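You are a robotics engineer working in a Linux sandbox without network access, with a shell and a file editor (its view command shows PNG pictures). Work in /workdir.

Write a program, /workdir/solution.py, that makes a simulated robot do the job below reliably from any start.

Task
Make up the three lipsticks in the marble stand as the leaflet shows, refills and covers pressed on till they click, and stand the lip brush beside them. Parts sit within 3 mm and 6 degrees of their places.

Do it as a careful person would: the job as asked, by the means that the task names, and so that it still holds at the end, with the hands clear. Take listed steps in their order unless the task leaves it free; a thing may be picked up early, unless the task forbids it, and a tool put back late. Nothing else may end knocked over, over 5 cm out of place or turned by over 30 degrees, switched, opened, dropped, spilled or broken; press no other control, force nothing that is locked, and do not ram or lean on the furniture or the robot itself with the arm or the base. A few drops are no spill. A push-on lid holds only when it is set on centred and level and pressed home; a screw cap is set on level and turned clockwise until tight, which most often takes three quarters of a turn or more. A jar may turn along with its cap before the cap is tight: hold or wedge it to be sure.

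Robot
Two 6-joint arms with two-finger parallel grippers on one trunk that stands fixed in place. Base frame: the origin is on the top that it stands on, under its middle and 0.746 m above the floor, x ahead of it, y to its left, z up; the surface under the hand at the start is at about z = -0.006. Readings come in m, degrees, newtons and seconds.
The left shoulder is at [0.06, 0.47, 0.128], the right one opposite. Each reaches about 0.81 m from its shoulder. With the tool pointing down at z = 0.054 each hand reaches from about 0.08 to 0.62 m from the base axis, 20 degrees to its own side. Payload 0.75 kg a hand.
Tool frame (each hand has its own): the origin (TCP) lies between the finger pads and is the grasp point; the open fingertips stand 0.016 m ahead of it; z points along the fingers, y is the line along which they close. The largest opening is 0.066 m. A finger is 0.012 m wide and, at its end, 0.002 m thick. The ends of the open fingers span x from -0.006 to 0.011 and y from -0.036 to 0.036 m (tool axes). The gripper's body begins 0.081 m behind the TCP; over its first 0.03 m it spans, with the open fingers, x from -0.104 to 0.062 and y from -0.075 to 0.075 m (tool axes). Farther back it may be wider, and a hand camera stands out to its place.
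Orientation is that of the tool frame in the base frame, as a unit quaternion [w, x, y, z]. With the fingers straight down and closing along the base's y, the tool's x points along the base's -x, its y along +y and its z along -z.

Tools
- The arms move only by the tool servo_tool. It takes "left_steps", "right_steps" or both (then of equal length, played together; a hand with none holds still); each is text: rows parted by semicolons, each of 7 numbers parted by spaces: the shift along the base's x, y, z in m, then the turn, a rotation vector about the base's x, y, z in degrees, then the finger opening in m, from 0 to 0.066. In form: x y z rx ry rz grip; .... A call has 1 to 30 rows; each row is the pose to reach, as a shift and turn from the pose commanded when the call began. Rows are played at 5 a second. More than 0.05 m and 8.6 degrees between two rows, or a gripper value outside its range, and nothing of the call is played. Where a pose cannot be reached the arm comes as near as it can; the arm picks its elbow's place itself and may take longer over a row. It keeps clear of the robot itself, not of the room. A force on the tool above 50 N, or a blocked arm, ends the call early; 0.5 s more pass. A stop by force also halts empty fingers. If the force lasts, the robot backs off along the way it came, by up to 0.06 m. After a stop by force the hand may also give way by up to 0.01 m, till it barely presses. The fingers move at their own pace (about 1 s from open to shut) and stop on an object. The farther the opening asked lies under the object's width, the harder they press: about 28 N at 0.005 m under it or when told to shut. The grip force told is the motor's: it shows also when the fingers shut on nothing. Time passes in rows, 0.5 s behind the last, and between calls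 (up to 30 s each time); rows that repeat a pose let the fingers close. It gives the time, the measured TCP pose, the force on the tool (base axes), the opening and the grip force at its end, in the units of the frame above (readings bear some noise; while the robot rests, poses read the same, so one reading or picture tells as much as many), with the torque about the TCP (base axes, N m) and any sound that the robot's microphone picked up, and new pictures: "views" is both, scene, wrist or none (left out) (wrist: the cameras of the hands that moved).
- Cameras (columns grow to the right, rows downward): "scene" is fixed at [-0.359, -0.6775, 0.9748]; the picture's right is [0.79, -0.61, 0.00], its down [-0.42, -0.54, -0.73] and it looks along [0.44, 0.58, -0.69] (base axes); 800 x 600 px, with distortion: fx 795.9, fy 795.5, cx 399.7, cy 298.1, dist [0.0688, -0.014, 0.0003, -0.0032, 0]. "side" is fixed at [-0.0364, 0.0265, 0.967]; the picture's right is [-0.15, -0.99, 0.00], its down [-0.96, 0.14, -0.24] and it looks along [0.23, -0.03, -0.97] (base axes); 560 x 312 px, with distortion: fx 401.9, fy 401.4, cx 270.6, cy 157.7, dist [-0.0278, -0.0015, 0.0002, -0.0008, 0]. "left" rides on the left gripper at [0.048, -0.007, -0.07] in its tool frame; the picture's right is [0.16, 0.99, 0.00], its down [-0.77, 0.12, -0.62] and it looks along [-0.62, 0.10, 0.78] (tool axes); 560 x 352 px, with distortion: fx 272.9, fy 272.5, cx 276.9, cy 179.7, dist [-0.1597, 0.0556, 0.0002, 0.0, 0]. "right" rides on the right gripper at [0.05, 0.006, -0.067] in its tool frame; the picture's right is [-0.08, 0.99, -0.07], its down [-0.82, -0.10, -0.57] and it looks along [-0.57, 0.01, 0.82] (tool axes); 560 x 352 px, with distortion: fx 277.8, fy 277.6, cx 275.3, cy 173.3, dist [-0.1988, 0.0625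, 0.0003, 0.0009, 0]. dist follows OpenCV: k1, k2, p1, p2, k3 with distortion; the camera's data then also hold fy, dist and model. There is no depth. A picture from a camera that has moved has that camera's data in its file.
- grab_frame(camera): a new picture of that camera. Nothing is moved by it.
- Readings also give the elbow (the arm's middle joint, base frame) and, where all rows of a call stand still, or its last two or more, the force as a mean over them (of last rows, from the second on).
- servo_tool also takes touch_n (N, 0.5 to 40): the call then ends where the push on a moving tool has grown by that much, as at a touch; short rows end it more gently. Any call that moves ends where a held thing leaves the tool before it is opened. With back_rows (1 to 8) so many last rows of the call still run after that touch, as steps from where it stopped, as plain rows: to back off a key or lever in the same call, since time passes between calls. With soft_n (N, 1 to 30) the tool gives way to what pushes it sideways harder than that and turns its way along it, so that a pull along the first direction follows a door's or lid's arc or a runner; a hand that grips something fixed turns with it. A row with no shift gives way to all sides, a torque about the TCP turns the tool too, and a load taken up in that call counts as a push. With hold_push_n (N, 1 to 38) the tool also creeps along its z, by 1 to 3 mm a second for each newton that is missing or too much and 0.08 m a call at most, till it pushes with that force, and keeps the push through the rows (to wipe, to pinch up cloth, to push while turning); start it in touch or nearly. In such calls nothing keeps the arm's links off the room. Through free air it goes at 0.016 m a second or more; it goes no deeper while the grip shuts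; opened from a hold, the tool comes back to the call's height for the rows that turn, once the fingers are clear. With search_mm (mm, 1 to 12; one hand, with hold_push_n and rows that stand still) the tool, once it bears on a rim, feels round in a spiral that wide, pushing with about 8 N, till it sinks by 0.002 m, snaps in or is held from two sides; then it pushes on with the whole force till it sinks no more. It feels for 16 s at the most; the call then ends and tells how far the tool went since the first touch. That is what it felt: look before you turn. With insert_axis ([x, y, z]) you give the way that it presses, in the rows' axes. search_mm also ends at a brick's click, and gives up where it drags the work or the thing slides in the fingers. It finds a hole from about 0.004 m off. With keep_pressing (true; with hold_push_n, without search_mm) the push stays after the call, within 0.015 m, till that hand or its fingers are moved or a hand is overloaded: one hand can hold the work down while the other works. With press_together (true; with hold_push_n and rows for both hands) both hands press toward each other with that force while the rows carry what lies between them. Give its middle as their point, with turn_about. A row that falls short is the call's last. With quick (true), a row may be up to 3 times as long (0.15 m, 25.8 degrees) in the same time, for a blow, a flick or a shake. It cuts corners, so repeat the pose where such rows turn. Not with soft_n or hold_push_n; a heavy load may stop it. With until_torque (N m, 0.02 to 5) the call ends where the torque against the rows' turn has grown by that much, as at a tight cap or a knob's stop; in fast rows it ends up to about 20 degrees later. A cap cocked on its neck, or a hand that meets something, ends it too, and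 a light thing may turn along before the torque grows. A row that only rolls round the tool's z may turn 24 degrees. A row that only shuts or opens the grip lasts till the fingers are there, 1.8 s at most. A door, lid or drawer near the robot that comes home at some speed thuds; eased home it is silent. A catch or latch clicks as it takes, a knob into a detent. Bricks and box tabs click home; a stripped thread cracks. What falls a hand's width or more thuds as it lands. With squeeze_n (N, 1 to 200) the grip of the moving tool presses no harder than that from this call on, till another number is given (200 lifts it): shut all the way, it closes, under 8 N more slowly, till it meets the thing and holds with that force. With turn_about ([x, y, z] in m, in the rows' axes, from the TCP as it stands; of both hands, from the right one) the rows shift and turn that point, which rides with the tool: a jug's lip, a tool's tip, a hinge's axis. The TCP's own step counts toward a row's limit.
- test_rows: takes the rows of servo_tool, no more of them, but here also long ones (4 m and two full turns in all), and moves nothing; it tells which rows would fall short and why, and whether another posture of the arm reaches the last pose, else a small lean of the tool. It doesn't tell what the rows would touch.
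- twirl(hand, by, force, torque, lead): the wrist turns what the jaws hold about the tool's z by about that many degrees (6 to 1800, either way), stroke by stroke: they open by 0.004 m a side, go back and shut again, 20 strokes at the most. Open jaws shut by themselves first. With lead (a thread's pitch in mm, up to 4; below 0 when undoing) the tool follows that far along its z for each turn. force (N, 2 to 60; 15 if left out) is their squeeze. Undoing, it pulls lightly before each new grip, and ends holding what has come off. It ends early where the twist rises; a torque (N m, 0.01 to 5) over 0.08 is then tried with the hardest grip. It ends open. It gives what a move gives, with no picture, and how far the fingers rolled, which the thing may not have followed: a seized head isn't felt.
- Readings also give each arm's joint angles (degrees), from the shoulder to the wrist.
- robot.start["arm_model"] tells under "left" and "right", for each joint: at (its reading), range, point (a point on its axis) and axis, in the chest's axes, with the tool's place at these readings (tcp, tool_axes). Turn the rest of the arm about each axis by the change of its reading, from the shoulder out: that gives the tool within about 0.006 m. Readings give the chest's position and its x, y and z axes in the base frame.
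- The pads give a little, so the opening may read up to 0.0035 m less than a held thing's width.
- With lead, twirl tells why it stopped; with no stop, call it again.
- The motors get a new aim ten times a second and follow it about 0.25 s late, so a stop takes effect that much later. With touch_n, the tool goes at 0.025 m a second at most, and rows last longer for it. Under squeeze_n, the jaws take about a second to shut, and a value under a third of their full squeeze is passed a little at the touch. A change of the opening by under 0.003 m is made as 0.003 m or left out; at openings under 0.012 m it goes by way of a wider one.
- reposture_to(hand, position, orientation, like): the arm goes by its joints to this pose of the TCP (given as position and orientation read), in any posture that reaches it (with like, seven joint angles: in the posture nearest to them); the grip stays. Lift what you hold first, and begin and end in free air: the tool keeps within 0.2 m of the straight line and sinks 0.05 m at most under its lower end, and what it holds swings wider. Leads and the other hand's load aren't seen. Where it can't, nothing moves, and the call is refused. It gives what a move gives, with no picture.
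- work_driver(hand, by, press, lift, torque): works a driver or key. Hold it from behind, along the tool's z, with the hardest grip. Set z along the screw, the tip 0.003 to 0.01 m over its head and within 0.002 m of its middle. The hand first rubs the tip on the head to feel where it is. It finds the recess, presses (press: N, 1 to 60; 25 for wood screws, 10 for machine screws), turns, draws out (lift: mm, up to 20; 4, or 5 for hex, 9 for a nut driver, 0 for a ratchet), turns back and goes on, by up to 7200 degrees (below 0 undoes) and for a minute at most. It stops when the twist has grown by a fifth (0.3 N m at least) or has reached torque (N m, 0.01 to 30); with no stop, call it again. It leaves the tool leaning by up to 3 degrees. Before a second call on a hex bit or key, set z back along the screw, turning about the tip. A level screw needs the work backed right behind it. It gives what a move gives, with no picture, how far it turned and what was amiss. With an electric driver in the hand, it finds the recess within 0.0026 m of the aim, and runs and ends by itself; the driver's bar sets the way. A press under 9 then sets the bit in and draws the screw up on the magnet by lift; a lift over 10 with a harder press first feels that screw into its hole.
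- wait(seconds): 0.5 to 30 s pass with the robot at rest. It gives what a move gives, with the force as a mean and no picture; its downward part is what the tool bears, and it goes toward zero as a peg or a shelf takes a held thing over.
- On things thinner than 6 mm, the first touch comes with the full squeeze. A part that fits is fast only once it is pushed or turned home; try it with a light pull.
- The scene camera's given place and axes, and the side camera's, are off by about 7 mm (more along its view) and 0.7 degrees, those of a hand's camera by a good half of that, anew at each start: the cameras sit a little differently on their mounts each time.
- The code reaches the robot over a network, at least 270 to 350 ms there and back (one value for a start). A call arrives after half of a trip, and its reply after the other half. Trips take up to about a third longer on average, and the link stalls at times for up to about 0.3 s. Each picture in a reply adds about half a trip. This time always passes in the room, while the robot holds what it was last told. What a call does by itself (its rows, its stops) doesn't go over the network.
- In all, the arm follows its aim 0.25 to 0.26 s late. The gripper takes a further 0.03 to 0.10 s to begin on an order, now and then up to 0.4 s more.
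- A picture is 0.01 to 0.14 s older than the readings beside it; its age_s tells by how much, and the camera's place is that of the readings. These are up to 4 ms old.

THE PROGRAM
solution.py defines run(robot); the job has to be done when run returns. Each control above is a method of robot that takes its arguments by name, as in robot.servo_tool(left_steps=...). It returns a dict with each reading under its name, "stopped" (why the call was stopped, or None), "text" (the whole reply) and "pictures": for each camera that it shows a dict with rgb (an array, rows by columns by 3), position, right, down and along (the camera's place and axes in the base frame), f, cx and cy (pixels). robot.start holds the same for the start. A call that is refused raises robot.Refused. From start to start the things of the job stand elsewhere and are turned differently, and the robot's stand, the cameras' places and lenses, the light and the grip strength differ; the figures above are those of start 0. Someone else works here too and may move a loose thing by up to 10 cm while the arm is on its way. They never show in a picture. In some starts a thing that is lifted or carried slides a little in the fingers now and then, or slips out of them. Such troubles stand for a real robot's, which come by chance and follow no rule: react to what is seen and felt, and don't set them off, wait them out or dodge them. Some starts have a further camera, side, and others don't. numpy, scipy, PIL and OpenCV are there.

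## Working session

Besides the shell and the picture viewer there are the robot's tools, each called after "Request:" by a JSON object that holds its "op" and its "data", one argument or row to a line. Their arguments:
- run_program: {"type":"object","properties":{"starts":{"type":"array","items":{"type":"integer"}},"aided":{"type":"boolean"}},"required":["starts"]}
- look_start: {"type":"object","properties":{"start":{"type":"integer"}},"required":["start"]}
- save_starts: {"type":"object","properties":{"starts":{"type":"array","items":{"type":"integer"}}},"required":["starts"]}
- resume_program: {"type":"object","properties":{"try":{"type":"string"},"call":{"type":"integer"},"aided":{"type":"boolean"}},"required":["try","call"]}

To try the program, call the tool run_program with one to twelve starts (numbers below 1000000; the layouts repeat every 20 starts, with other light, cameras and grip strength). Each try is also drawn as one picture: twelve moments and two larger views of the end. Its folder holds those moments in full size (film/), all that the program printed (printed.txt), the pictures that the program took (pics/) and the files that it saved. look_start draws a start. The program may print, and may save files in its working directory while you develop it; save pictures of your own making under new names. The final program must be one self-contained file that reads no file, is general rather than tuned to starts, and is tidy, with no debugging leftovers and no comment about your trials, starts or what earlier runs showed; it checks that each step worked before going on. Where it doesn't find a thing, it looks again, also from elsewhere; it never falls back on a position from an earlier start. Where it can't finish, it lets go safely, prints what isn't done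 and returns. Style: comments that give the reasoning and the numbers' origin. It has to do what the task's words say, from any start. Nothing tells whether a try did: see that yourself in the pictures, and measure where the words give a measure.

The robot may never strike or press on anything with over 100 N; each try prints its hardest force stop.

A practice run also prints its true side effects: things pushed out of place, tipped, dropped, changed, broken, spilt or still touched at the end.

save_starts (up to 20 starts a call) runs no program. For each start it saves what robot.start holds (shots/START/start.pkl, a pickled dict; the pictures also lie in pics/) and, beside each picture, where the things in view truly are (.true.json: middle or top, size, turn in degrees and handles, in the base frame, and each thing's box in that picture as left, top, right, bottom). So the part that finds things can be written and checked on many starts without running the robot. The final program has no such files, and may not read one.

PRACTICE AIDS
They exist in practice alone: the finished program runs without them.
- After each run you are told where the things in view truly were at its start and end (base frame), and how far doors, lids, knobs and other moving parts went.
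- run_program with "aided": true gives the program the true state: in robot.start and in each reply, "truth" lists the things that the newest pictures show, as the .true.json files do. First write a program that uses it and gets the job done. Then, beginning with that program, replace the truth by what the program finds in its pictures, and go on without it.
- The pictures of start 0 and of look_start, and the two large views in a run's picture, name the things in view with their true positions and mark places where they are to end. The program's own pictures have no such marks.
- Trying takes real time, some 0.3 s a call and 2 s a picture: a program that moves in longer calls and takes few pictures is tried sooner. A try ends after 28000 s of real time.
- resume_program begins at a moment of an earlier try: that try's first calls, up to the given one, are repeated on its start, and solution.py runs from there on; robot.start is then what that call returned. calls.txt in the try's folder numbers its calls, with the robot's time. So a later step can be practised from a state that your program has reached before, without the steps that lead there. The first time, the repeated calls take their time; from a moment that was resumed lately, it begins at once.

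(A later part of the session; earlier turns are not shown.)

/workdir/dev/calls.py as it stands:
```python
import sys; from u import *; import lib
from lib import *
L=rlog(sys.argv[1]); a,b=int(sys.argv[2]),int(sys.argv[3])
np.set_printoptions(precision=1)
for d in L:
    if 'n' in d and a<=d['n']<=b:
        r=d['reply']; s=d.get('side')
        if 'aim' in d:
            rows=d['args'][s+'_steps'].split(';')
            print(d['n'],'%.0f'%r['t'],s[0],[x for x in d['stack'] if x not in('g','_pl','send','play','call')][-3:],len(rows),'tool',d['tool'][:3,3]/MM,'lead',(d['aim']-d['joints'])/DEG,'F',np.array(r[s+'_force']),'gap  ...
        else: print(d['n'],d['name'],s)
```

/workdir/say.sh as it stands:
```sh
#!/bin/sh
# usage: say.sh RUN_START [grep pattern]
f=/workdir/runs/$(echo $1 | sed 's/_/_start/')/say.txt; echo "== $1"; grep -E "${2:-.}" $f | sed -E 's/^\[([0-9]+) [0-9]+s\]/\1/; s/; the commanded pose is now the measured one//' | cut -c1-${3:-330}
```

```bash
cd /workdir && cat src/60_arm.py src/85_inserting.py
```

```text
# ---------------------------------------------------------------------------
# An arm. Each joint is a spring with dry friction: it follows its aim only
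# when that leads it by more than some slack, and gravity shifts that band.
# ---------------------------------------------------------------------------

# Measured on the arm: torque against lead, and the lead in slow moves to either side.
STIFFNESS = np.array([43, 240, 215, 78, 37, 10])                # N m per radian
SLACK = np.array([0.11, 0.77, 0.35, 0.11, 0.15, 0.12]) * DEG
SAG = np.array([0, 0.8, 0.25, 0, 0.25, 0]) * DEG

OPEN, FULL_SQUEEZE = 66 * MM, 200
ROW_SHIFT, ROW_TURN = 45 * MM, 8.3 * DEG                        # just under servo_tool's limits


class Arm:
    def __init__(self, robot, side):
        self.robot, self.side = robot, side
        model, chest = robot.start["arm_model"][side], np.round(robot.start["chest position"], 3)
        self.shoulder = chest + model["point"][1]
        tool_axes = Rotation.from_matrix(np.transpose(model["tool_axes"])).as_matrix()
        self.told_mount = (inverse(pose(chest + model["tcp"], tool_axes))
                           @ told_camera(robot.start["pictures"][side]))
        self.zeros, self.mount, self.foot = np.zeros(6), self.told_mount, pose(self.shoulder)
        self.white = np.full(3, 160.0)
        self.load = None        # the part in the fingers, with its pose in the tool's frame
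        self.load_gap = 0.0
        self.clicked = False
        self.read(robot.start)
        self.aim, self.opening, self.squeeze = self.joints - SAG, OPEN, FULL_SQUEEZE
        self.bias = -SAG        # the lead at which a joint's friction bears nothing

    def read(self, reply):
        mirror = -1 if self.side == "left" else 1
        rough = np.delete(reply[f"{self.side}_joint angles"], 2) * DEG * [mirror, 1, 1, mirror, 1, mirror]
        # The angles are rounded to 0.1 degrees, which is 1 mm at the tool; its position to 0.1 mm.
        miss = reply[f"{self.side}_position"] - self.shoulder - forward(rough)[:3, 3]
        self.joints = rough + np.linalg.pinv(jacobian(rough)[:3]) @ miss
        self.gap = reply[f"{self.side}_finger_gap"]
        self.force = length(np.array(reply[f"{self.side}_force"]))
        # A push fit snaps as it takes, and pops if it comes off again.
        heard = str(reply.get("heard"))
        self.clicked = (self.clicked or "snap" in heard or "click" in heard) and "pop" not in heard

    def tool_at(self, joints):
        return self.foot @ forward(joints + self.zeros)

    def joints_for(self, tool):
        return backward(inverse(self.foot) @ tool) - self.zeros

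    @property
    def tool(self):
        return self.tool_at(self.joints)

    @property
    def held(self):
        return self.load.at(self.tool @ self.load.pose)

    def balls(self, joints, opening, bare=False):
        """The forearm and the hand, with its load unless `bare`, as balls in the room."""
        finger = FINGER_BALLS + [0, opening / 2, 0, 0]
        camera = [*self.mount[:3, 3] - 15 * MM * UP, 21 * MM]
        hand = np.r_[finger, finger * [1, -1, 1, 1], BODY_BALLS, [camera]]
        if self.load and not bare:
            hand = np.r_[hand, np.pad(self.load.skin[::8], ((0, 0), (0, 1)))]
        elbow, wrist = carry(self.foot, joint_frames(joints + self.zeros)[0][2:4])
        return np.r_[np.c_[carry(self.tool_at(joints), hand[:, :3]), hand[:, 3]],
                     np.c_[np.linspace(elbow, wrist, 8), np.full(8, 45 * MM)]]

    def picture(self):
        return Picture(self.robot.grab_frame(camera=self.side)["pictures"][self.side], self)

    def send(self, aims, **options):
        """One call that leads the joints through these aims. Returns why it fell short, if it did.
        Rows count from the commanded pose, which isn't told: `aim` keeps track of it."""
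        start = forward(self.aim)
        rows = [[*twist_between(start, forward(aim)) / np.repeat([1, DEG], 3), self.opening] for aim in aims]
        steps = ";".join(" ".join(f"{value:.5f}" for value in row) for row in rows)
        try:
            reply = self.robot.servo_tool(**{f"{self.side}_steps": steps}, squeeze_n=self.squeeze, **options)
        except self.robot.Refused as refusal:
            raise Trouble(f"a move was refused: {refusal}") from refusal
        self.read(reply)
        self.aim, fault = aims[-1], reply["stopped"]
        if fault:
            self.aim, self.bias = self.joints, -SAG
        elif f"{self.side} hand out of reach" in reply["text"]:
            self.aim, self.bias = self.joints - SAG, -SAG
            fault = f"the {self.side} arm fell short"
        # The pads give by 1 mm or so; far more than that, and the fingers have lost their hold.
        if self.load and self.gap < self.load_gap - 5 * MM:
            lost, self.load = self.load, None
            raise Trouble(f"the {lost} slipped out of the fingers")
        return fault

    def play(self, aims, **options):
        # Twenty rows stay short of half a turn, beyond which a rotation vector is ambiguous.
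        for first in range(0, len(aims), 20):
            fault = self.send(aims[first:first + 20], **options)
            if fault:
                raise Trouble(fault)

    def follow(self, way, pace=0.65):
        """Move through these joint angles, to within the slack. Pace 1 would be the fastest
        that rows allow; at two thirds of it even a blow on a wall stays far under 100 N."""
        corners = [self.aim] + [joints - SAG for joints in way]
        self.play([aim for a, b in zip(corners, corners[1:]) for aim in stations(a, b, pace)]
                  + corners[-1:])
        # At the start and after a stop the commanded pose is only guessed;
        # where the arm comes to rest reveals it by and by.
        off = self.joints - SAG - self.aim
        miss = jacobian(self.joints) @ off
        if length(miss[:3]) > 35 * MM or length(miss[3:]) > 6 * DEG:
            self.aim = self.aim + off
            raise Trouble(f"the {self.side} arm did not arrive")
        self.aim = self.aim + 0.08 * off
        lead = self.aim - self.joints
        self.bias = np.clip((self.bias - SAG) / 2, lead - SLACK, lead + SLACK)

    def creep(self, tool):
        """One slow move toward a pose. Returns what each joint is still short of it."""
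        goal = self.joints_for(tool)
        if joint_margin(goal) < -5 * DEG:
            raise Trouble(f"the {self.side} arm is at the end of its reach")
        step = goal - self.joints
        # A joint that is as good as there gets no lead beyond the bias: friction holds it.
        aim = goal + self.bias + SLACK * np.sign(step) * (abs(step) > 0.07 * DEG)
        relaxed = self.joints + self.bias
        # Friction and a fingertip that rests on a board add up to some 20 N; 30 is a collision.
        self.play(stations(self.aim, relaxed, 0.5) + stations(relaxed, aim, 0.12), touch_n=30)
        return goal - self.joints

    def settle(self, tool, tolerance=1.5 * MM):
        """Creep until the tool is at this pose, if the way is free. Each move ends
        some 0.6 mm off by chance, so a few tries are all that is of use."""
        for _ in range(4):
            short = np.clip(self.creep(tool), -0.7 * DEG, 0.7 * DEG)
            # In free air the bias stays within a degree; more would only press on an obstacle.
            self.bias = np.clip(self.bias + 0.4 * short, -SAG - DEG, -SAG + DEG)
            if length(self.tool[:3, 3] - tool[:3, 3]) < tolerance:
                return

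    def press(self, force, joints):
        """Bear straight down with this force (N) from these joint angles. Aiming lower
        instead would also push sideways, since the joints differ in stiffness."""
        wrench = -force * np.r_[UP, np.cross(self.tool[:3, :3] @ PINCH, UP)]
        lead = jacobian(joints + self.zeros).T @ wrench / STIFFNESS
        friction = np.clip(3 * lead, -SLACK, SLACK)
        self.send(stations(self.aim, joints + self.bias + lead + friction, 0.15))

    def relax(self):
        self.press(0, self.joints)

    def set_fingers(self, opening, squeeze=FULL_SQUEEZE):
        self.opening, self.squeeze = min(opening, OPEN), squeeze
        self.play([self.aim] * (2 if squeeze == FULL_SQUEEZE else 8))

    def line_to(self, tool):
        """Joint angles along the straight way to a pose, as far as the arm reaches."""
        twist = twist_between(self.tool, tool)
        shares = np.linspace(0, 1, int(length(twist[:3]) / (15 * MM)) + 2)[1:]
        way = (self.joints_for(nudged(self.tool, twist * share)) for share in shares)
        return list(itertools.takewhile(lambda joints: joint_margin(joints) > -3 * DEG, way))


def stations(start, end, pace):
    """Even steps from one set of joint angles to another, each short enough for a row."""
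    count = 1
    while True:
        steps = list(np.linspace(start, end, count + 1))
        tools = [forward(joints) for joints in steps]
        twists = np.array([twist_between(a, b) for a, b in zip(tools, tools[1:])])
        excess = max(length(twists[:, :3]).max() / ROW_SHIFT, length(twists[:, 3:]).max() / ROW_TURN) / pace
        if excess <= 1:
            return steps[1:]
        count = int(count * excess) + 1


# ---------------------------------------------------------------------------
# Setting a part in. It finds its way in from about 1 mm off, so the other
# hand's camera watches from the side, and the last of the way is felt.
# ---------------------------------------------------------------------------

LANDINGS = 18       # enough to feel over all that lies within 3 mm
# The parts that click, and where fingertips can bear on them from above, given like HOLDS:
# the tips shut 5 mm over the ledge round the refill's wax, or over the cover's top.
LEDGES = {"refill": [(17, 12)], "cover": [(34, 6)]}


def tool_over(arm, seat, height):
    return shifted(seat, height * UP) @ inverse(arm.load.pose)


def foot_offset(arm, seat):
    """Where the held part's lower end is, from where it will be when seated."""
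    foot = -HALF_LENGTH[arm.load.kind] * MM * UP
    return arm.held.point(foot) - arm.load.at(seat).point(foot)


def post_watcher(room, arm, seat, depth, former_eyes):
    """Aim the other hand's camera at the rim, past this hand's fingers and from a new side.
    It looks along their line of closing, since a part shifts and swings across that line."""
    rim = arm.load.at(seat).point(-HALF_LENGTH[arm.load.kind] * MM * UP) + depth * UP
    place = rim + 15 * MM * UP
    tool = tool_over(arm, seat, depth)
    hand = arm.balls(arm.joints_for(tool), arm.gap, bare=True)

    def dislike(eyes):
        sights, offsets = unit(eyes - place), hand[:, :3] - place
        passes = np.sqrt(abs(length(offsets) ** 2 - np.maximum(sights @ offsets.T, 0) ** 2)) - hand[:, 3]
        return (3 * room.hidden(rim + 3 * MM * UP, eyes) + 4 * ramp(passes.min(1), 12 * MM, 2 * MM)
                - 2 * abs(unit(sights * [1, 1, 0]) @ tool[:3, 1])
                + sum(2 * (sights @ unit(eye - place) > 0.9) for eye in former_eyes))

    sweep = [arm.balls(arm.joints_for(tool_over(arm, seat, up * MM)), arm.gap) for up in range(0, 61, 15)]
    picture = room.look(room.other(arm), place, (0.17, 0.32), (15, 55), dislike, sweep)
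    if picture is None:
        raise Trouble("the other hand finds no place to watch from")
    former_eyes.append(picture.eye)
    if not anchor(room, picture, arm.held):
        raise Trouble("the stand has moved")


def anchor(room, picture, held):
    """Correct a picture's pose by the stand in it, so that it measures against the stand.
    Tells whether the stand is where it was taken to be."""
    seen = fit(room.stand, [picture], doubt_of(1.5, 0.7, 0.2, 0.5), [held], riders=room.seated)
    there = seen.match > GOOD_PART and length(seen.place - room.stand.place) < 6 * MM
    if there:
        picture.camera = room.stand.pose @ inverse(seen.pose) @ picture.camera
    return there


def gauge(room, arm):
    """Measure with both cameras how the part sits in the fingers."""
    held = arm.held
    pictures = own, side = arm.picture(), room.other(arm).picture()
    side.blank_finger(arm.tool, arm.gap, np.sign(carry(inverse(arm.tool), side.eye)[1]))
    anchor(room, own, held)
    if not anchor(room, side, held):
        raise Trouble("the stand has moved")
    square = held.kind in SQUARES
    seen = fit(held, pictures, doubt_of(0.8, 0.8, 1.2, square), room.fixtures)
    slid = fit(held, pictures, doubt_of(3, 3, 6, 3 * square), room.fixtures, searches=2)
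    if slid.edge_match > seen.edge_match + 0.06:
        seen = slid
    if seen.edge_match < GOOD_PART:
        raise Trouble(f"the {held} can't be made out in the fingers")
    arm.load = held.at(inverse(arm.tool) @ seen.pose)
    return seen


def sink(arm, goal):
    """Lower the part to this pose in steps of 4 mm. Where it catches, a light push
    slides it down a chamfer, though not off a rim. Tells whether it got there."""
    stalls, height = 0, foot_offset(arm, goal)[2]
    while stalls < 3 and not arm.clicked and height > (3 if stalls else 1.5) * MM:
        if stalls == 2:
            arm.press(7, arm.joints)
        else:
            arm.creep(tool_over(arm, goal, max(height - 4 * MM, -MM)))
        before, height = height, foot_offset(arm, goal)[2]
        stalls = stalls + 1 if before - height < MM else 0
    return arm.clicked or height < 5 * MM


def likeliest(misses):
    """Where the seat most likely is, from where the cameras have it (to about 1.3 mm),
    after the part has met a rim at each of these offsets."""
    span = np.linspace(-4, 4, 33) * MM
    offsets = lattice(span, span, [0])
    odds = np.exp(-length(offsets) / (1.3 * MM))
    for miss in misses:
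        odds *= 1 - 0.9 * np.exp(-0.5 * (length(offsets[:, :2] - miss[:2]) / MM) ** 2)
    return offsets[odds.argmax()]


def feel_in(room, arm, seat, rim, end, new_view):
    """Bring the held part past a rim and down to `end`; both are heights over its seat."""
    misses = []
    for landing in range(1, LANDINGS + 1):
        arm.settle(tool_over(arm, seat, rim + 6 * MM))
        # Each view errs in its own way.
        if landing % 5 == 0:
            new_view()
        gauge(room, arm)
        aimed = shifted(seat, likeliest(misses))
        arm.settle(tool_over(arm, aimed, rim + 2.5 * MM), MM)
        arm.clicked = False
        if sink(arm, shifted(aimed, end * UP)):
            return
        misses.append(foot_offset(arm, seat))
    raise Trouble(f"the {arm.load} does not go in")


def press_home(arm, way):
    """Press ever harder until it clicks, which it has to within this `way` down. A push
    fit takes up to about 28 N; with the joints' friction, that reads as up to 39."""
    joints, floor = arm.joints, arm.tool[2, 3] - way
    for force in range(5, 36, 3):
        if arm.clicked or arm.force > 39 or arm.tool[2, 3] < floor:
            return
        arm.press(force, joints)


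def press_from_above(room, part):
    """Press a part home with the fingertips, where they slid down its sides. Tells whether it clicked."""
    plan, = plan_moves(room, part, [part.pose], [part.pose], LEDGES)
    if plan.cost == np.inf:
        return False
    arm = plan.arm
    reach(room, part, plan)
    arm.clicked = False
    # The fingers only come to rest on the wax.
    arm.set_fingers(0, squeeze=2)
    arm.creep(shifted(arm.tool, -4 * MM * UP))
    press_home(arm, 6 * MM)
    draw_off(room, arm, part)
    return arm.clicked


def sits_right(room, seat, pictures):
    """Whether the pictures show a part within the task's 3 mm and 6 degrees of its seat."""
    part = room.on_stand(seat)
    others = [room.stand] + [room.on_stand(other) for other in room.seated if other is not seat]
    seen = max((fit(part, pictures, doubt_of(0.5, 0.7, 1, 1) * wider, others) for wider in (1, 3)),
               key=lambda seen: seen.edge_match)
    off = twist_between(part.pose, seen.pose)
    return seen.edge_match > GOOD_PART and length(off[:3]) < 3 * MM and length(off[3:5]) < 6 * DEG


def check_seated(room, seat):
    """Look with both cameras where the stand now is, and whether the part sits in it."""
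    pictures = [arm.picture() for arm in room.arms]
    room.stand = fit(room.stand, pictures, doubt_of(2, 0, 0, 1), room.built + [room.on_stand(seat)])
    return sits_right(room, seat, pictures)


def set_in(room, arm, seat, goal):
    """Bring the held part to its seat, press it home if it clicks, and leave it there.
    `goal` is the seat's pose in the room, spun to suit the grip."""
    part = arm.load.at(goal)
    depth = SEAT_DEPTH[part.kind] * part.size * MM
    tops = [t.skin[:, 2].max() for t in room.built if length((t.place - part.place)[:2]) < 10 * MM]
    first_rim = max([depth, *(tops - part.skin[:, 2].min())])
    new_view = partial(post_watcher, room, arm, goal, depth, [])
    room.park(room.other(arm))
    room.travel(arm, arm.joints_for(room.above(arm, tool_over(arm, goal, first_rim + 10 * MM))))
    new_view()
    # The part may have slid down in the fingers, so it is first gauged from well above.
    arm.follow(arm.line_to(tool_over(arm, goal, first_rim + 18 * MM)), 0.3)
    gauge(room, arm)
    if part.kind == "cover":
        feel_in(room, arm, goal, first_rim, depth + 8 * MM, new_view)
    feel_in(room, arm, goal, depth, 0, new_view)
    if part.kind in LEDGES:
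        press_home(arm, foot_offset(arm, goal)[2] + 2.5 * MM)
    part = let_go(room, arm, goal)
    home = check_seated(room, seat)
    if part.kind in LEDGES:
        part.pose = room.on_stand(seat).pose
        home = arm.clicked or home and press_from_above(room, part)
    if not home:
        raise Trouble(f"the {part} is not home")
    room.loose.remove(part)
    room.seated.append(seat)
    room.park(room.other(arm))
```

```bash
cd /workdir && cat src/80_handling.py src/75_plan.py; cat dev/hook.py; cat mk.sh build.sh
```

```text
# ---------------------------------------------------------------------------
# Picking a part up and putting it down
# ---------------------------------------------------------------------------

def clear_height(part, tool):
    """How far the hand has to rise from this pose for its fingertips to clear the part."""
    return part.skin[:, 2].max() - carry(tool, PINCH)[2] + 10 * MM


def last_look(room, arm, part):
    """The part as the hand sees it just before it takes hold."""
    pictures = [arm.picture()]
    refit_rack(room, pictures, part.place)
    seen = fit(part, pictures, doubt_of(1.5, 0.5, 0, 3), room.things(but=part))
    if seen.edge_match < GOOD_PART or length(seen.place - part.place) > 5 * MM:
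        raise Trouble(f"the {part} is no longer where it was")
    return seen


def sidestep(room, arm, part, grasp):
    """The least shift along the line of closing that gets the fingertips 3 mm clear of other things."""
    balls = arm.balls(arm.joints_for(grasp), arm.opening)
    shifts = np.outer(sorted(range(-8, 9), key=abs), grasp[:, 1] * [1, 1, 0, 0]) * MM
    gaps = clearance(balls[balls[:, 3] == 0] + shifts[:, None], room.things(but=part), 3 * MM)
    return shifts[gaps.argmax(), :3]


def feel_past_board(arm, grasp, slack):
    """If a finger has landed on a board beside the part, lift it off and have it roll the part
    8 mm away, to one side or else to the other. `slack` is the finger's distance from the part."""
    high = arm.tool[2, 3] - grasp[2, 3]
    for side in (1, -1):
        # In free air the fingers end within 2 mm of the grasp's height.
        if 2.5 * MM < arm.tool[2, 3] - grasp[2, 3] < (BOARD + 2) * MM:
            beside = shifted(grasp, side * (slack + 8 * MM) * grasp[:3, 1] * [1, 1, 0])
            for tool in (shifted(arm.tool, 3 * MM * UP), shifted(beside, (high + 3 * MM) * UP), beside):
                arm.settle(tool, 2 * MM)


def reach(room, part, plan):
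    """Bring the open fingers round the part. Returns the part as it was last seen."""
    arm = plan.arm
    room.park(room.other(arm))
    arm.opening = plan.opening
    # From 35 mm up, the camera has the part in sight however the hand leans.
    over = max(35 * MM, clear_height(part, part.pose @ plan.grip))
    # The fingers come down along a square part's sides, or one would catch on it where it leans.
    closing = (part.pose @ plan.grip)[:3, 1]
    up = UP - closing * closing[2] * (part.kind in SQUARES)
    room.come_down(arm, shifted(part.pose @ plan.grip, over * up / up[2]))
    seen = last_look(room, arm, part)
    grasp = seen.pose @ plan.grip
    lying = lean(part.pose) > 60 * DEG
    aside = sidestep(room, arm, part, grasp) * lying
    arm.settle(shifted(grasp, aside + (over - 10 * MM) * up / up[2]), 2 * MM)
    if aside.any():
        # The fingertip would land on the rack or the stand. So it dips in beside
        # them, to just over the lying part, and eases them aside from there.
        dip = shifted(grasp, (plan.width / 2 + 3 * MM) * UP)
        arm.settle(shifted(dip, aside))
        arm.settle(dip)
    arm.settle(grasp)
    if lying:
        feel_past_board(arm, grasp, (plan.opening - plan.width) / 2)
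    # Along their line of closing, the fingers gather the part in by themselves.
    if length(carry(inverse(grasp), arm.tool[:3, 3])[::2]) > 5 * MM:
        raise Trouble(f"the fingers are held up over the {part}")
    return seen


def pick_up(room, part, plan):
    arm = plan.arm
    seen = reach(room, part, plan)
    arm.set_fingers(0)
    # The gap reads up to 3.5 mm under a held thing's width.
    if not -4.5 * MM < arm.gap - plan.width < 3.5 * MM:
        raise Trouble(f"the fingers missed the {part}")
    # Closing centres the part between the fingers and squares it to them.
    meant = inverse(plan.grip)
    off = twist_between(meant, inverse(arm.tool) @ seen.pose) * [1, 0, 1, 0, 1, 0]
    arm.load, arm.load_gap = part.at(nudged(meant, off)), arm.gap
    room.loose.remove(part)
    arm.creep(shifted(seen.pose @ plan.grip, (RACK_DEPTH + 6) * MM * UP))
    room.rise(arm)


def draw_off(room, arm, part):
    """Open the fingers and draw them up off the part."""
    arm.relax()
    wide = arm.gap + 16 * MM
    roomy = clearance(arm.balls(arm.joints, wide), room.things(but=part)) > 2 * MM
    arm.set_fingers(wide if roomy else arm.gap + MM + 2 * RELEASE)
    arm.creep(shifted(arm.tool, clear_height(part, arm.tool) * UP))
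    room.rise(arm)


def let_go(room, arm, where):
    """Leave the held part, which is at this pose. Returns it."""
    part, arm.load = arm.load.at(where), None
    room.loose.append(part)
    draw_off(room, arm, part)
    return part


def lay_down(room, arm, goal):
    """Leave the held part on the table at this pose. On a board, the arm gives way by its height."""
    tool = goal @ inverse(arm.load.pose)
    room.come_down(arm, shifted(tool, 25 * MM * UP))
    arm.settle(shifted(tool, (BOARD + 3) * MM * UP), 2 * MM)
    arm.creep(tool)
    return let_go(room, arm, arm.held.pose)


# ---------------------------------------------------------------------------
# Choosing a grasp. A lying part needs a quarter turn: the hand leans one way
# when it picks the part up and the other way when it sets it in.
# ---------------------------------------------------------------------------

# Where a part may be held: height along it and its width there (mm), best first.
# A refill is held by its sleeve, or by its stem if only to be moved; never by its wax.
HOLDS = {"case": [(3, 24)], "cover": [(13, 24), (3, 24)], "refill": [(-1, 15)],
         "brush": [(-8, 11.6), (8, 11.6)]}
MOVING_HOLDS = {**HOLDS, "refill": [(-1, 15), (-17, 11)], "cover": [(0, 24), (13, 24), (-13, 24)]}
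# Turns about its own axis that leave a part the same; for round ones a choice of them.
SPINS = {"case": 4, "cover": 4, "refill": 30, "brush": 30}
RELEASE = 3 * MM    # by this much each finger opens to let go


@dataclass
class Plan:
    cost: float
    arm: Arm = None
    grip: np.ndarray = None     # the tool's pose in the part's frame
    width: float = None
    opening: float = None       # on the way down to the part
    goal: np.ndarray = None     # the part's pose when it is let go


def spins_of(part, first=0.0):
    return np.array([pose(axes=rot_z(first + heading(spoke))) for spoke in spokes(SPINS[part.kind])])


def pose_costs(room, arm, part, tools, opening, floor):
    """How awkward each tool pose is; infinite if the hand can't come down into it."""
    flat = tools.reshape(-1, 4, 4)
    joints = arm.joints_for(flat)
    raised = shifted(flat, (HALF_LENGTH[part.kind] + 35) * MM * UP)
    margins = np.minimum(joint_margin(joints), joint_margin(arm.joints_for(raised)))
    leans = np.arccos(np.clip(-flat[:, 2, 2], -1, 1))
    costs = np.full(len(flat), np.inf)
    # Fingers that close at more than 30 degrees to the level don't get round a lying part.
    able = (margins > 2 * DEG) & (leans < 71 * DEG) & (abs(flat[:, 2, 1]) < 0.5)
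    if able.any():
        balls = np.array([arm.balls(q, opening, bare=True) for q in joints[able]])
        swept = np.concatenate([balls + [0, 0, up * MM, 0] for up in (0, 15)], axis=1)
        things = room.things(but=part) + room.bounds
        # A finger's sloping back may ease the rack or a lying part aside by a few mm. If there
        # is no other way, it may glide down the stand or the leaflet: the arm is soft sideways.
        light = [t for t in things if t.kind == "rack" or t in room.loose and lean(t.pose) > 60 * DEG]
        heavy = [room.stand, room.leaflet]
        rest = [t for t in things if t not in light + heavy]
        gaps = np.array([clearance(swept, group, 8 * MM) for group in (light, heavy, rest)]).T / MM
        height = lowest(balls) - floor
        awkward = (((2 - gaps / 4) ** 2).sum(1) + 20 * (gaps[:, 1] < 1) + ramp(height, 4 * MM, 0)
                   + leans[able] + (leans[able] / (50 * DEG)) ** 4 + 3 * abs(flat[able, 2, 1])
                   + ramp(margins[able], 15 * DEG, 0))
        costs[able] = np.where((gaps > [-6, -6, 1]).all(1) & (height > 0.5 * MM), awkward, np.inf)
    return costs.reshape(tools.shape[:-2])


def plan_moves(room, part, starts, goals, holds):
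    """For each pair of a start and a goal pose, the best way between them with one grasp."""
    floor = max(room.table, min(part.at(starts[0]).skin[:, 2].min() - 2 * MM, room.table + BOARD * MM))
    # One of the spins closes the fingers level on a lying round part.
    spins = spins_of(part, heading(starts[0][2, :2]) if part.kind not in SQUARES else 0)
    starts, goals = np.array(starts)[:, None], np.array(goals)[:, None]
    best = {pair: Plan(np.inf) for pair in np.ndindex(len(starts), len(goals))}
    for arm, (rank, hold), tilt in itertools.product(
            room.arms, enumerate(holds[part.kind]), np.arange(-180, 180, 10) * DEG):
        height, width = np.multiply(hold, part.size * MM)
        grips = spins @ pose(height * UP, pointing_down(0, tilt)) @ pose(-PINCH)
        places = pose_costs(room, arm, part, goals @ grips, width + 2 * RELEASE, room.table)
        # The fingers come down 6 mm from the part or, where it is cramped, 3 mm.
        for cramped, opening in enumerate((width + 12 * MM, width + 6 * MM)) if places.min() < np.inf else ():
            picks = pose_costs(room, arm, part, starts @ grips, opening, floor)
            for (i, j), rival in best.items():
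                cost = (picks[i].min() + places[j].min() + cramped + 0.3 * rank
                        + 3 * length(arm.shoulder - starts[i, 0, :3, 3]))
                if cost < rival.cost:
                    grip = grips[picks[i].argmin()]
                    best[i, j] = Plan(cost, arm, grip, width, opening,
                                      goals[j, 0] @ grips[places[j].argmin()] @ inverse(grip))
    return list(best.values())


def resting_poses(room, part, tilt):
    """The part at this tilt, turned various ways, on a free spot to either side of the stand."""
    spots = lattice(np.arange(0.12, 0.45, 0.01), np.arange(-0.3, 0.31, 0.01), [room.table + 15 * MM], [0])
    # On a board's rim a part would lean, and close by it the fingers could not get down.
    free = (clearance(spots[:, None], room.things())
            + 2 * cdist(spots[:, :2], room.rims[:, :2]).min(1, initial=32 * MM))
    poses = []
    for arm in room.arms:
        wish = (2 * room.stand.place + arm.shoulder) / 3 + [0.08, 0, 0]
        spot = spots[np.argmax(free - 0.2 * length(spots[:, :2] - wish[:2])), :3]
        for yaw in np.arange(0, 360, 45) * DEG:
            rest = pose(spot, rot_z(yaw) @ rot_y(tilt))
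            poses.append(shifted(rest, (room.table - part.at(rest).skin[:, 2].min()) * UP))
    return poses


def choose_plan(room, part, seat, reluctance=0):
    """The next move of the part, and whether that brings it to its seat. Where it lies
    badly for that, it is first laid down better. `reluctance` counts against the direct way."""
    direct, = plan_moves(room, part, [part.pose], [seat], HOLDS)
    direct.cost += reluctance
    # A quarter turn in the open costs about 6, and a detour 3 at the least.
    if direct.cost < 8.5:
        return direct, True
    stands = part.kind in SQUARES and lean(part.pose) < 45 * DEG
    rests = resting_poses(room, part, 0 if stands else np.pi / 2)
    legs = zip(plan_moves(room, part, [part.pose], rests, MOVING_HOLDS),
               plan_moves(room, part, rests, [seat], HOLDS))
    first, second = min(legs, key=lambda pair: pair[0].cost + pair[1].cost)
    if min(direct.cost, first.cost + second.cost) == np.inf:
        raise Trouble(f"no hand gets at the {part}")
    return (direct, True) if direct.cost < first.cost + second.cost else (first, False)


def best_goal(room, arm, goals):
    """Of these poses for the part in the hand, the one that suits the present grip best, or None."""
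    poses = (np.array(goals)[:, None] @ spins_of(arm.load)).reshape(-1, 4, 4)
    costs = pose_costs(room, arm, arm.load, poses @ inverse(arm.load.pose), arm.gap + 2 * RELEASE, room.table)
    return poses[costs.argmin()] if costs.min() < np.inf else None

# ---- dev hook
import pickle, time, copy, traceback
np.set_printoptions(suppress=True,linewidth=200,precision=2)
LOG=[]; TRUTH={}; STATE={'room':None,'tag':'','n':0,'t':0}
def say(*a): LOG.append(dict(say=' '.join(map(str,('[%d %.0fs]'%(STATE['n'],STATE['t']),*a)))))
def tw(a,b): return (twist_between(a,b)/np.repeat([MM,DEG],3)).round(1)
def dump_things(ts): return [(t.kind,t.pose,t.size,t.colour) for t in ts]
class Spy:
    def __init__(s,r):
        s.r=r; s.start=r.start; s.Refused=r.Refused
        for side in {'left','right'}-set(s.start['pictures']):
            m=s.start['arm_model'][side]; q=s.start[side+'_orientation']
            now=pose(s.start[side+'_position'],Rotation.from_quat([*q[1:],q[0]]).as_matrix())
            C=pose(np.round(s.start['chest position'],3)+m['tcp'],Rotation.from_matrix(np.transpose(m['tool_axes'])).as_matrix())@inverse(now)@told_camera(r.grab_frame(camera=side)['pictures'][side])
            s.start['pictures'][side]=dict(position=C[:3,3],right=C[:3,0],down=C[:3,1],along=C[:3,2])
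    def __getattr__(s,name):
        def call(**k):
            r=getattr(s.r,name)(**k); STATE['n']+=1; STATE['t']=r.get('t',STATE['t']); STATE['last']=r
            if r.get('truth'): TRUTH['now']=r['truth']
            stack=[f.name for f in traceback.extract_stack()[-14:-1]]
            LOG.append(dict(n=STATE['n'],name=name,args=k,stack=stack,reply={a:b for a,b in r.items() if a!='pictures'}))
            for a in r:
                if 'sound' in a or 'hear' in a: say('SOUND',a,r[a])
            if r.get('stopped'): say('STOPPED',r['stopped'],stack[-4:])
            return r
        return call
_picture=Arm.picture
def _pic(s):
    p=_picture(s); room=STATE['room']; d=dict(STATE['last']['pictures'][s.side]); d['rgb']=cv2.imencode('.png',d['rgb'])[1]
    p.n=STATE['n']
    LOG[-1].update(pic=d,side=s.side,cal=(s.zeros,s.mount,s.foot,s.white,s.gap),things=dump_things(room.things()),held=dump_things([a.held for a in room.arms if a.load]),tools={a.side:(a.tool,a.gap) for a in room.arms},table=room.table)
    return p
Arm.picture=_pic
_send=Arm.send
def _pl(s,aims,**k):
    n=STATE['n']
    try: return _send(s,aims,**k)
    finally:
        if STATE['n']>n: [d for d in LOG[-4:] if 'n' in d][-1].update(side=s.side,aim=s.aim,joints=s.joints,tool=s.tool,load=s.load and s.load.pose)
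Arm.send=_pl
_init=Room.__init__
def _in(s,robot): _init(s,robot); STATE['room']=s
Room.__init__=_in
def true_near(kind,place):
    c=[t for t in TRUTH.get('now',[]) if t['name'].endswith(kind)]
    return min(c,key=lambda t:length(t['centre']-place)) if c else None
def true_rel(kind,place):
    st=true_near('stand',place); t=true_near(kind,place)
    if not(st and t): return None
    return ((np.array(t['centre'])-[*st['centre'][:2],st['foot_top_z'][1]])@rot_z(st['yaw']*DEG)/MM/(st['size'][0]/.17)).round(1),(t['yaw']-st['yaw']+45)%90-45,t['tilt']
def f1(v): return '['+' '.join('%.1f'%x for x in v)+']'
def tr(kind,place):
    t=true_rel(kind,place); return '' if t is None else 'true %s y%d t%d'%(f1(t[0]),t[1],t[2])
def wrap(name,after=None,before=None,owner=None):
    f=getattr(owner,name) if owner else globals()[name]
    def g(*a,**k):
        b=before(*a,**k) if before else None; r=f(*a,**k)
        if after: after(r,b,*a,**k)
        return r
    if owner: setattr(owner,name,g)
    else: globals()[name]=g
_print=print
def print(*a): say('PRINT',*a); _print(*a)
def _off(arm):
    seat=STATE.get('seat')
    if seat is None or not arm.load: return f1((arm.tool[:3,3]-STATE.get('z0',0))/MM)+'F%.0f'%arm.force
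    tip=-UP*HALF_LENGTH[arm.load.kind]*MM; return f1((arm.held.point(tip)-arm.load.at(seat).point(tip))/MM)+'F%.0f'%STATE['last'].get(arm.side+'_force',[0,0,0])[2]
wrap('calibrate_arms',lambda r,b,room:say('cal',r,'%.3f'%room.stand.size))
wrap('survey',lambda r,b,room,*a,**k:say('SURVEY stand %.2f leaf %.2f rack %.2f'%(room.stand.match,room.leaflet.match,room.rack.match if room.rack else 0),*['%s %.2f'%(p.kind[:2],p.match) for p in room.loose]))
wrap('read_leaflet',lambda r,*a:say('leaflet',r))
wrap('inspect',lambda r,b,room,p:say('inspect',p,f1(p.place/MM),r and '%.2f %s lean %.0f (%.2f %.2f %.2f)'%(r.match,f1(tw(p.pose,r.pose)[:3]),lean(r.pose)/DEG,*tint(r.shade),r.shade[1])))
wrap('choose_plan',lambda r,b,room,p,seat,*a:say('PLAN',p,'direct' if r[1] else 'MOVE',r[0].arm.side,'c%.1f'%r[0].cost,'lean %.0f %.0f w%.0f'%(180-lean(p.pose@r[0].grip)/DEG,np.sign(r[0].grip[2,0])*(180-lean(r[0].goal@r[0].grip)/DEG),r[0].width/MM)))
wrap('last_look',lambda r,b,room,arm,p:say(' look %.2f'%r.edge_match,f1(tw(p.pose,r.pose))))
wrap('pick_up',lambda r,b,room,p,plan:say(' gap %.1f of %.1f'%(plan.arm.gap/MM,plan.width/MM)))
wrap('gauge',lambda r,b,room,arm,*a,**k:say(' gauge %.2f'%r.edge_match,f1(tw(b.pose,arm.held.pose)),'rel',f1(room.stand.nominal(arm.held.place)/MM),'t%.0f'%(lean(arm.held.pose)/DEG),tr(b.kind,b.place)),lambda room,arm,*a,**k:arm.held)
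def _s0(arm,seat): STATE['seat']=seat; STATE['trace']=[_off(arm)]
def _s1(r,b,arm,seat): say(' sink',r,*STATE['trace']); STATE['trace']=[]
wrap('sink',_s1,_s0)
def _p0(arm,way): STATE['z0']=arm.tool[:3,3].copy(); STATE['trace']=[_off(arm)]
def _p1(r,b,arm,way): say(' press',arm.clicked,'gap %.1f'%(arm.gap/MM),*STATE['trace']); STATE['trace']=[]
wrap('press_home',_p1,_p0)
wrap('sidestep',lambda r,*a:r.any() and say(' sidestep',f1(r/MM)))
for _n,_t in (('creep',''),('press','P')): wrap(_n,lambda r,b,arm,*a,_t=_t:STATE.setdefault('trace',[]).append(_t+_off(arm)),owner=Arm)
wrap('check_seated',lambda r,b,room,p:say(' DONE',r,tr(p.kind,room.on_stand(p).place),'stand',f1(tw(b.pose,room.stand.pose)[[0,1,5]])),lambda room,*a:room.stand)
_ph=press_home
def press_home(arm,way):
    if TOPTEST and arm.load and len(STATE['room'].seated) in (3,5,7): return
    _ph(arm,way)
TOPTEST=False
DROPTEST=True
_tv=Room.travel
def _drop(arm,where):
    say('DROP',arm.load,where); arm.robot.servo_tool(**{arm.side+'_steps':'0 0 0 0 0 0 0.04;0 0 0 0 0 0 0.04'})
def _travel(s,arm,goal):
    if 'drops' not in STATE:
        rng=np.random.default_rng(int(1e5*np.abs(arm.robot.start['pictures']['left']['position']).sum())); STATE['drops']={k:rng.integers(2) for k in (rng.integers(3),3+rng.integers(3),6+rng.integers(3),9) if rng.random()<.7}
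    when=STATE['drops'].pop(len(s.seated),None) if DROPTEST and arm.load else None
    if when==0: _drop(arm,'early')
    _tv(s,arm,goal)
    if when==1: _drop(arm,'late')
Room.travel=_travel
wrap('feel_past_board',lambda r,b,arm,g,*a:b>2*MM and say(' board',f1([b/MM]),f1((arm.tool[:3,3]-g[:3,3])/MM)),lambda arm,g,*a:arm.tool[2,3]-g[2,3])
_run=run
def run(robot):
    t0=time.time()
    try: _run(Spy(robot))
    except Exception: say(traceback.format_exc()); _print(traceback.format_exc()[-500:])
    finally:
        pickle.dump([dict(start={k:v for k,v in robot.start.items()})]+LOG,open('log.pkl','wb'))
        open('say.txt','w').write('\n'.join(d['say'] for d in LOG if 'say' in d)+'\n'); _print('real %.0fs'%(time.time()-t0))
#!/bin/sh
# usage: mk.sh [dev files...] -> solution.py
cd /workdir; ./build.sh; cat dev/lib.py "$@" > solution.py; python -c "import solution"
#!/bin/sh
# usage: build.sh [extra]  -> dev/lib.py from src
cd /workdir; cat src/[0-9]*.py > dev/lib.py
```

```bash
cd /workdir && ./say.sh 018_35 . 200 | tail -60; cd dev; export OMP_NUM_THREADS=1 OPENBLAS_NUM_THREADS=1; python calls.py 018_35 1918 1935 | cut -c1-260
```

```text
1921  sink True [-0.6 -0.2 10.4]F-1 [-0.5 0.5 7.5]F2 [-0.3 0.8 3.9]F2 [-0.0 0.6 3.1]F1 [0.5 0.9 1.9]F1 [0.1 1.4 1.7]F2
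1922 SOUND heard snap
1922  press True gap 21.4 [0.1 1.4 1.7]F2 P[-0.3 1.2 0.2]F9
1928  DONE True true [-60.7 0.1 40.1] y0 t0 stand [-0.6 -0.2 0.1]
1930 PLAN white cover MOVE right c1.7 lean 14 -0 w23
1931 SOUND heard pop
1935  look 0.65 [0.2 -0.1 -0.4 0.0 -0.0 0.4]
1943  gap 21.6 of 22.7
1958 inspect white cover [250.1 -229.0 8.0] 0.60 [-0.5 -0.5 -0.2] lean 90 (-0.01 -0.00 0.62)
1958 PLAN white cover direct right c4.3 lean 50 40 w23
1964  look 0.74 [-1.0 0.1 -0.4 -0.0 0.0 0.2]
1970  gap 21.4 of 22.7
1975 PRINT Setback: the stand has moved.
2020 SURVEY stand 0.63 leaf 0.73 rack 0.75 br 0.83 co 0.76
2031  gauge 0.54 [-1.0 -0.3 -0.2 0.9 -0.2 0.2] rel [-18.9 -0.6 110.6] t2 true [-18.8 -0.9 109.8] y0 t1
2036  gauge 0.61 [0.6 -0.9 0.5 -2.1 0.2 0.0] rel [-18.0 1.1 92.4] t2 true [-18.0 -0.2 91.9] y0 t1
2048  sink True [-0.4 0.4 29.4]F-2 [1.1 -0.7 25.7]F1 [0.4 1.4 24.0]F1 [0.3 -0.7 19.1]F2 [0.8 -0.0 14.7]F2 [0.6 0.0 9.9]F2 [0.6 0.3 6.0]F1 [1.1 -0.2 3.0]F2 [0.5 0.4 -1.8]F0
2051  gauge 0.58 [-0.1 -0.7 -0.8 0.2 -1.2 -0.8] rel [-16.7 -0.0 53.9] t1 true [-18.1 -1.7 53.9] y0 t1
2057  sink True [-0.5 0.6 11.4]F-2 [-0.1 -0.0 7.6]F1 [1.4 0.5 7.4]F7 [0.5 0.0 3.7]F1 [0.7 -0.5 1.2]F2
2058 SOUND heard snap
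2058  press True gap 21.4 [0.7 -0.5 1.2]F2 P[0.8 -2.2 -0.6]F8
2064  DONE True true [-18.0 -0.2 40.1] y1 t0 stand [0.4 0.5 -0.0]
2074 inspect cover [334.4 -134.6 13.3] 0.74 [0.2 -0.7 -0.0] lean 90 (-0.81 0.03 0.41)
2074 PLAN teal cover MOVE right c1.3 lean 0 0 w23
2077  look 0.67 [-0.2 0.6 -0.7 -0.0 0.0 -0.0]
2084  gap 21.4 of 22.6
2100 inspect teal cover [230.4 -148.2 12.6] 0.71 [-0.5 0.5 0.7] lean 90 (-0.67 0.03 0.38)
2100 PLAN teal cover direct right c4.5 lean 50 40 w23
2103  look 0.81 [-1.4 -0.2 -0.9 -0.0 0.0 0.1]
2110  gap 21.4 of 22.6
2118  gauge 0.73 [-0.7 -0.9 1.0 0.1 -0.4 -0.7] rel [23.9 -0.4 113.1] t1 true [23.9 -0.2 111.9] y0 t1
2123  gauge 0.69 [-0.2 -0.2 0.7 -0.5 -0.9 -1.1] rel [24.2 -0.7 92.8] t1 true [23.9 -0.2 91.9] y1 t1
2132  sink True [0.1 0.0 28.9]F0 [1.0 0.5 23.4]F2 [0.2 0.7 19.1]F0 [0.5 0.2 14.1]F2 [0.8 -0.4 9.0]F1 [-0.6 -0.4 2.9]F2 [-0.8 0.1 -1.9]F2
2135  gauge 0.60 [-0.1 -0.2 -0.8 -0.1 -0.0 -0.2] rel [24.6 -0.4 53.3] t0 true [23.9 -0.2 52.8] y2 t2
2139  sink True [-0.2 -0.0 10.1]F0 [-0.1 0.1 7.9]F4 [-0.1 -0.8 3.7]F2 [0.3 -0.3 0.8]F2
2140 SOUND heard snap
2140  press True gap 21.4 [0.3 -0.3 0.8]F2 P[0.4 -1.5 -0.4]F10
2146  DONE True true [23.9 -0.2 40.1] y3 t0 stand [-0.2 -0.3 -0.0]
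2156 inspect brush [364.9 -41.5 49.9] 0.79 [0.1 -0.7 0.4] lean 0 (0.00 0.00 1.00)
2156 PLAN black brush direct right c1.8 lean 0 -0 w11
2159  look 0.74 [0.0 0.1 0.1 0.0 0.0 -1.6]
2167  gap 10.3 of 10.9
2167 DROP black brush early
2169 PRINT Setback: the black brush slipped out of the fingers.
2218 SURVEY stand 0.61 leaf 0.77 rack 0.70
2218 PRINT Setback: a brush is not to be seen.
2268 SURVEY stand 0.62 leaf 0.74 rack 0.69 br 0.62
2277 inspect brush [280.4 58.9 30.8] 0.54 [-3.8 0.8 -1.9] lean 174 (0.00 0.00 1.00)
2277 PRINT Setback: no hand gets at the black brush.
2327 SURVEY stand 0.60 leaf 0.74 rack 0.68
2327 PRINT Setback: a brush is not to be seen.
2375 SURVEY stand 0.62 leaf 0.76 rack 0.70
2375 PRINT Setback: a brush is not to be seen.
2425 SURVEY stand 0.63 leaf 0.72 rack 0.69
2425 PRINT Setback: a brush is not to be seen.
2473 SURVEY stand 0.60 leaf 0.79 rack 0.73
2473 PRINT Setback: a brush is not to be seen.
2518 SURVEY stand 0.61 leaf 0.76 rack 0.75
2518 PRINT Setback: a brush is not to be seen.
2533 PRINT Not in place: black brush.
1918 4590 r ['feel_in', 'sink', 'creep'] 4 tool [291.9  61.7  89.8] lead [ 0.  -0.8  0.4  0.2 -0.5  0.1] F [-1.1  0.3  1.9] gap 21.4   
1919 4591 r ['feel_in', 'sink', 'creep'] 3 tool [292.1  61.5  89. ] lead [ 0.  -1.4  0.6  0.3 -0.7 -0.1] F [1.9 2.8 1.2] gap 21.4   
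1920 4593 r ['feel_in', 'sink', 'creep'] 3 tool [292.5  61.8  87.8] lead [ 0.  -1.3  0.5  0.3 -0.5 -0.1] F [1.9 3.3 1.3] gap 21.4   
1921 4594 r ['feel_in', 'sink', 'creep'] 2 tool [292.2  62.2  87.6] lead [ 0.  -1.3  0.4  0.3 -0.4  0.1] F [2.5 2.5 1.6] gap 21.4   
1922 4596 r ['press_home', 'press_home', 'press'] 3 tool [292.3  62.1  86. ] lead [ 0.1 -0.2  0.4 -0.7 -0.5 -0.3] F [-4.2 -4.9  9.4] gap 21.4 snap  
1923 4597 r ['draw_off', 'relax', 'press'] 3 tool [292.2  62.2  86.7] lead [ 0.  -1.3 -0.3  0.4 -0.1 -0.2] F [ 0.4 -0.6 -0.1] gap 21.4   
1924 4599 r ['let_go', 'draw_off', 'set_fingers'] 2 tool [292.1  62.5  86.8] lead [ 0.  -1.3 -0.3  0.3 -0.1  0. ] F [ 1.   1.8 -0.3] gap 37.6   
1925 4601 r ['let_go', 'draw_off', 'creep'] 7 tool [291.4  62.4 105.7] lead [ 0.  -2.4 -0.8  0.2  0.   0.4] F [ 2.   2.8 -1.7] gap 37.6   
1926 4602 r ['draw_off', 'rise', 'follow'] 3 tool [291.8  62.1 115.9] lead [ 0.  -1.5 -0.7  0.1  0.2  0.5] F [-2.2 -1.5 -1.3] gap 37.6   
1927 grab_frame left
1928 grab_frame right
1929 4608 l ['_travel', 'travel', 'follow'] 20 tool [345.4 361.3 245.6] lead [-0.1 -0.9 -0.7  0.3 -0.1 -0.4] F [ 1.  -0.3 -1.1] gap 65.5   
1930 4611 l ['_travel', 'travel', 'follow'] 11 tool [296.3 470.2 302.4] lead [-0.4 -0.9 -0.5  0.3 -0.3 -0.6] F [ 1.6  0.5 -2.2] gap 65.5   
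1931 4619 r ['_travel', 'travel', 'follow'] 20 tool [210.8 -18.6 143.3] lead [ 0.1 -1.8 -0.1  0.1 -0.   0. ] F [3.8 5.5 0. ] gap 34.4 pop  
1932 4624 r ['_travel', 'travel', 'follow'] 20 tool [ 151.4 -160.7  145.7] lead [ 0.  -1.2  0.1  0.  -0.2  0.3] F [ 1.8  4.  -0.1] gap 34.4   
1933 4626 r ['_travel', 'travel', 'follow'] 6 tool [ 145.3 -184.2   97.2] lead [-0.2 -0.   0.4  0.4 -0.9 -0.2] F [-0.2 -0.1  2.2] gap 34.4   
1934 4627 r ['reach', 'come_down', 'follow'] 4 tool [ 145.3 -183.7   64.9] lead [-0.3 -0.2  0.1  0.7 -0.3 -0.7] F [0.5 0.8 1.3] gap 34.4   
1935 grab_frame right
```

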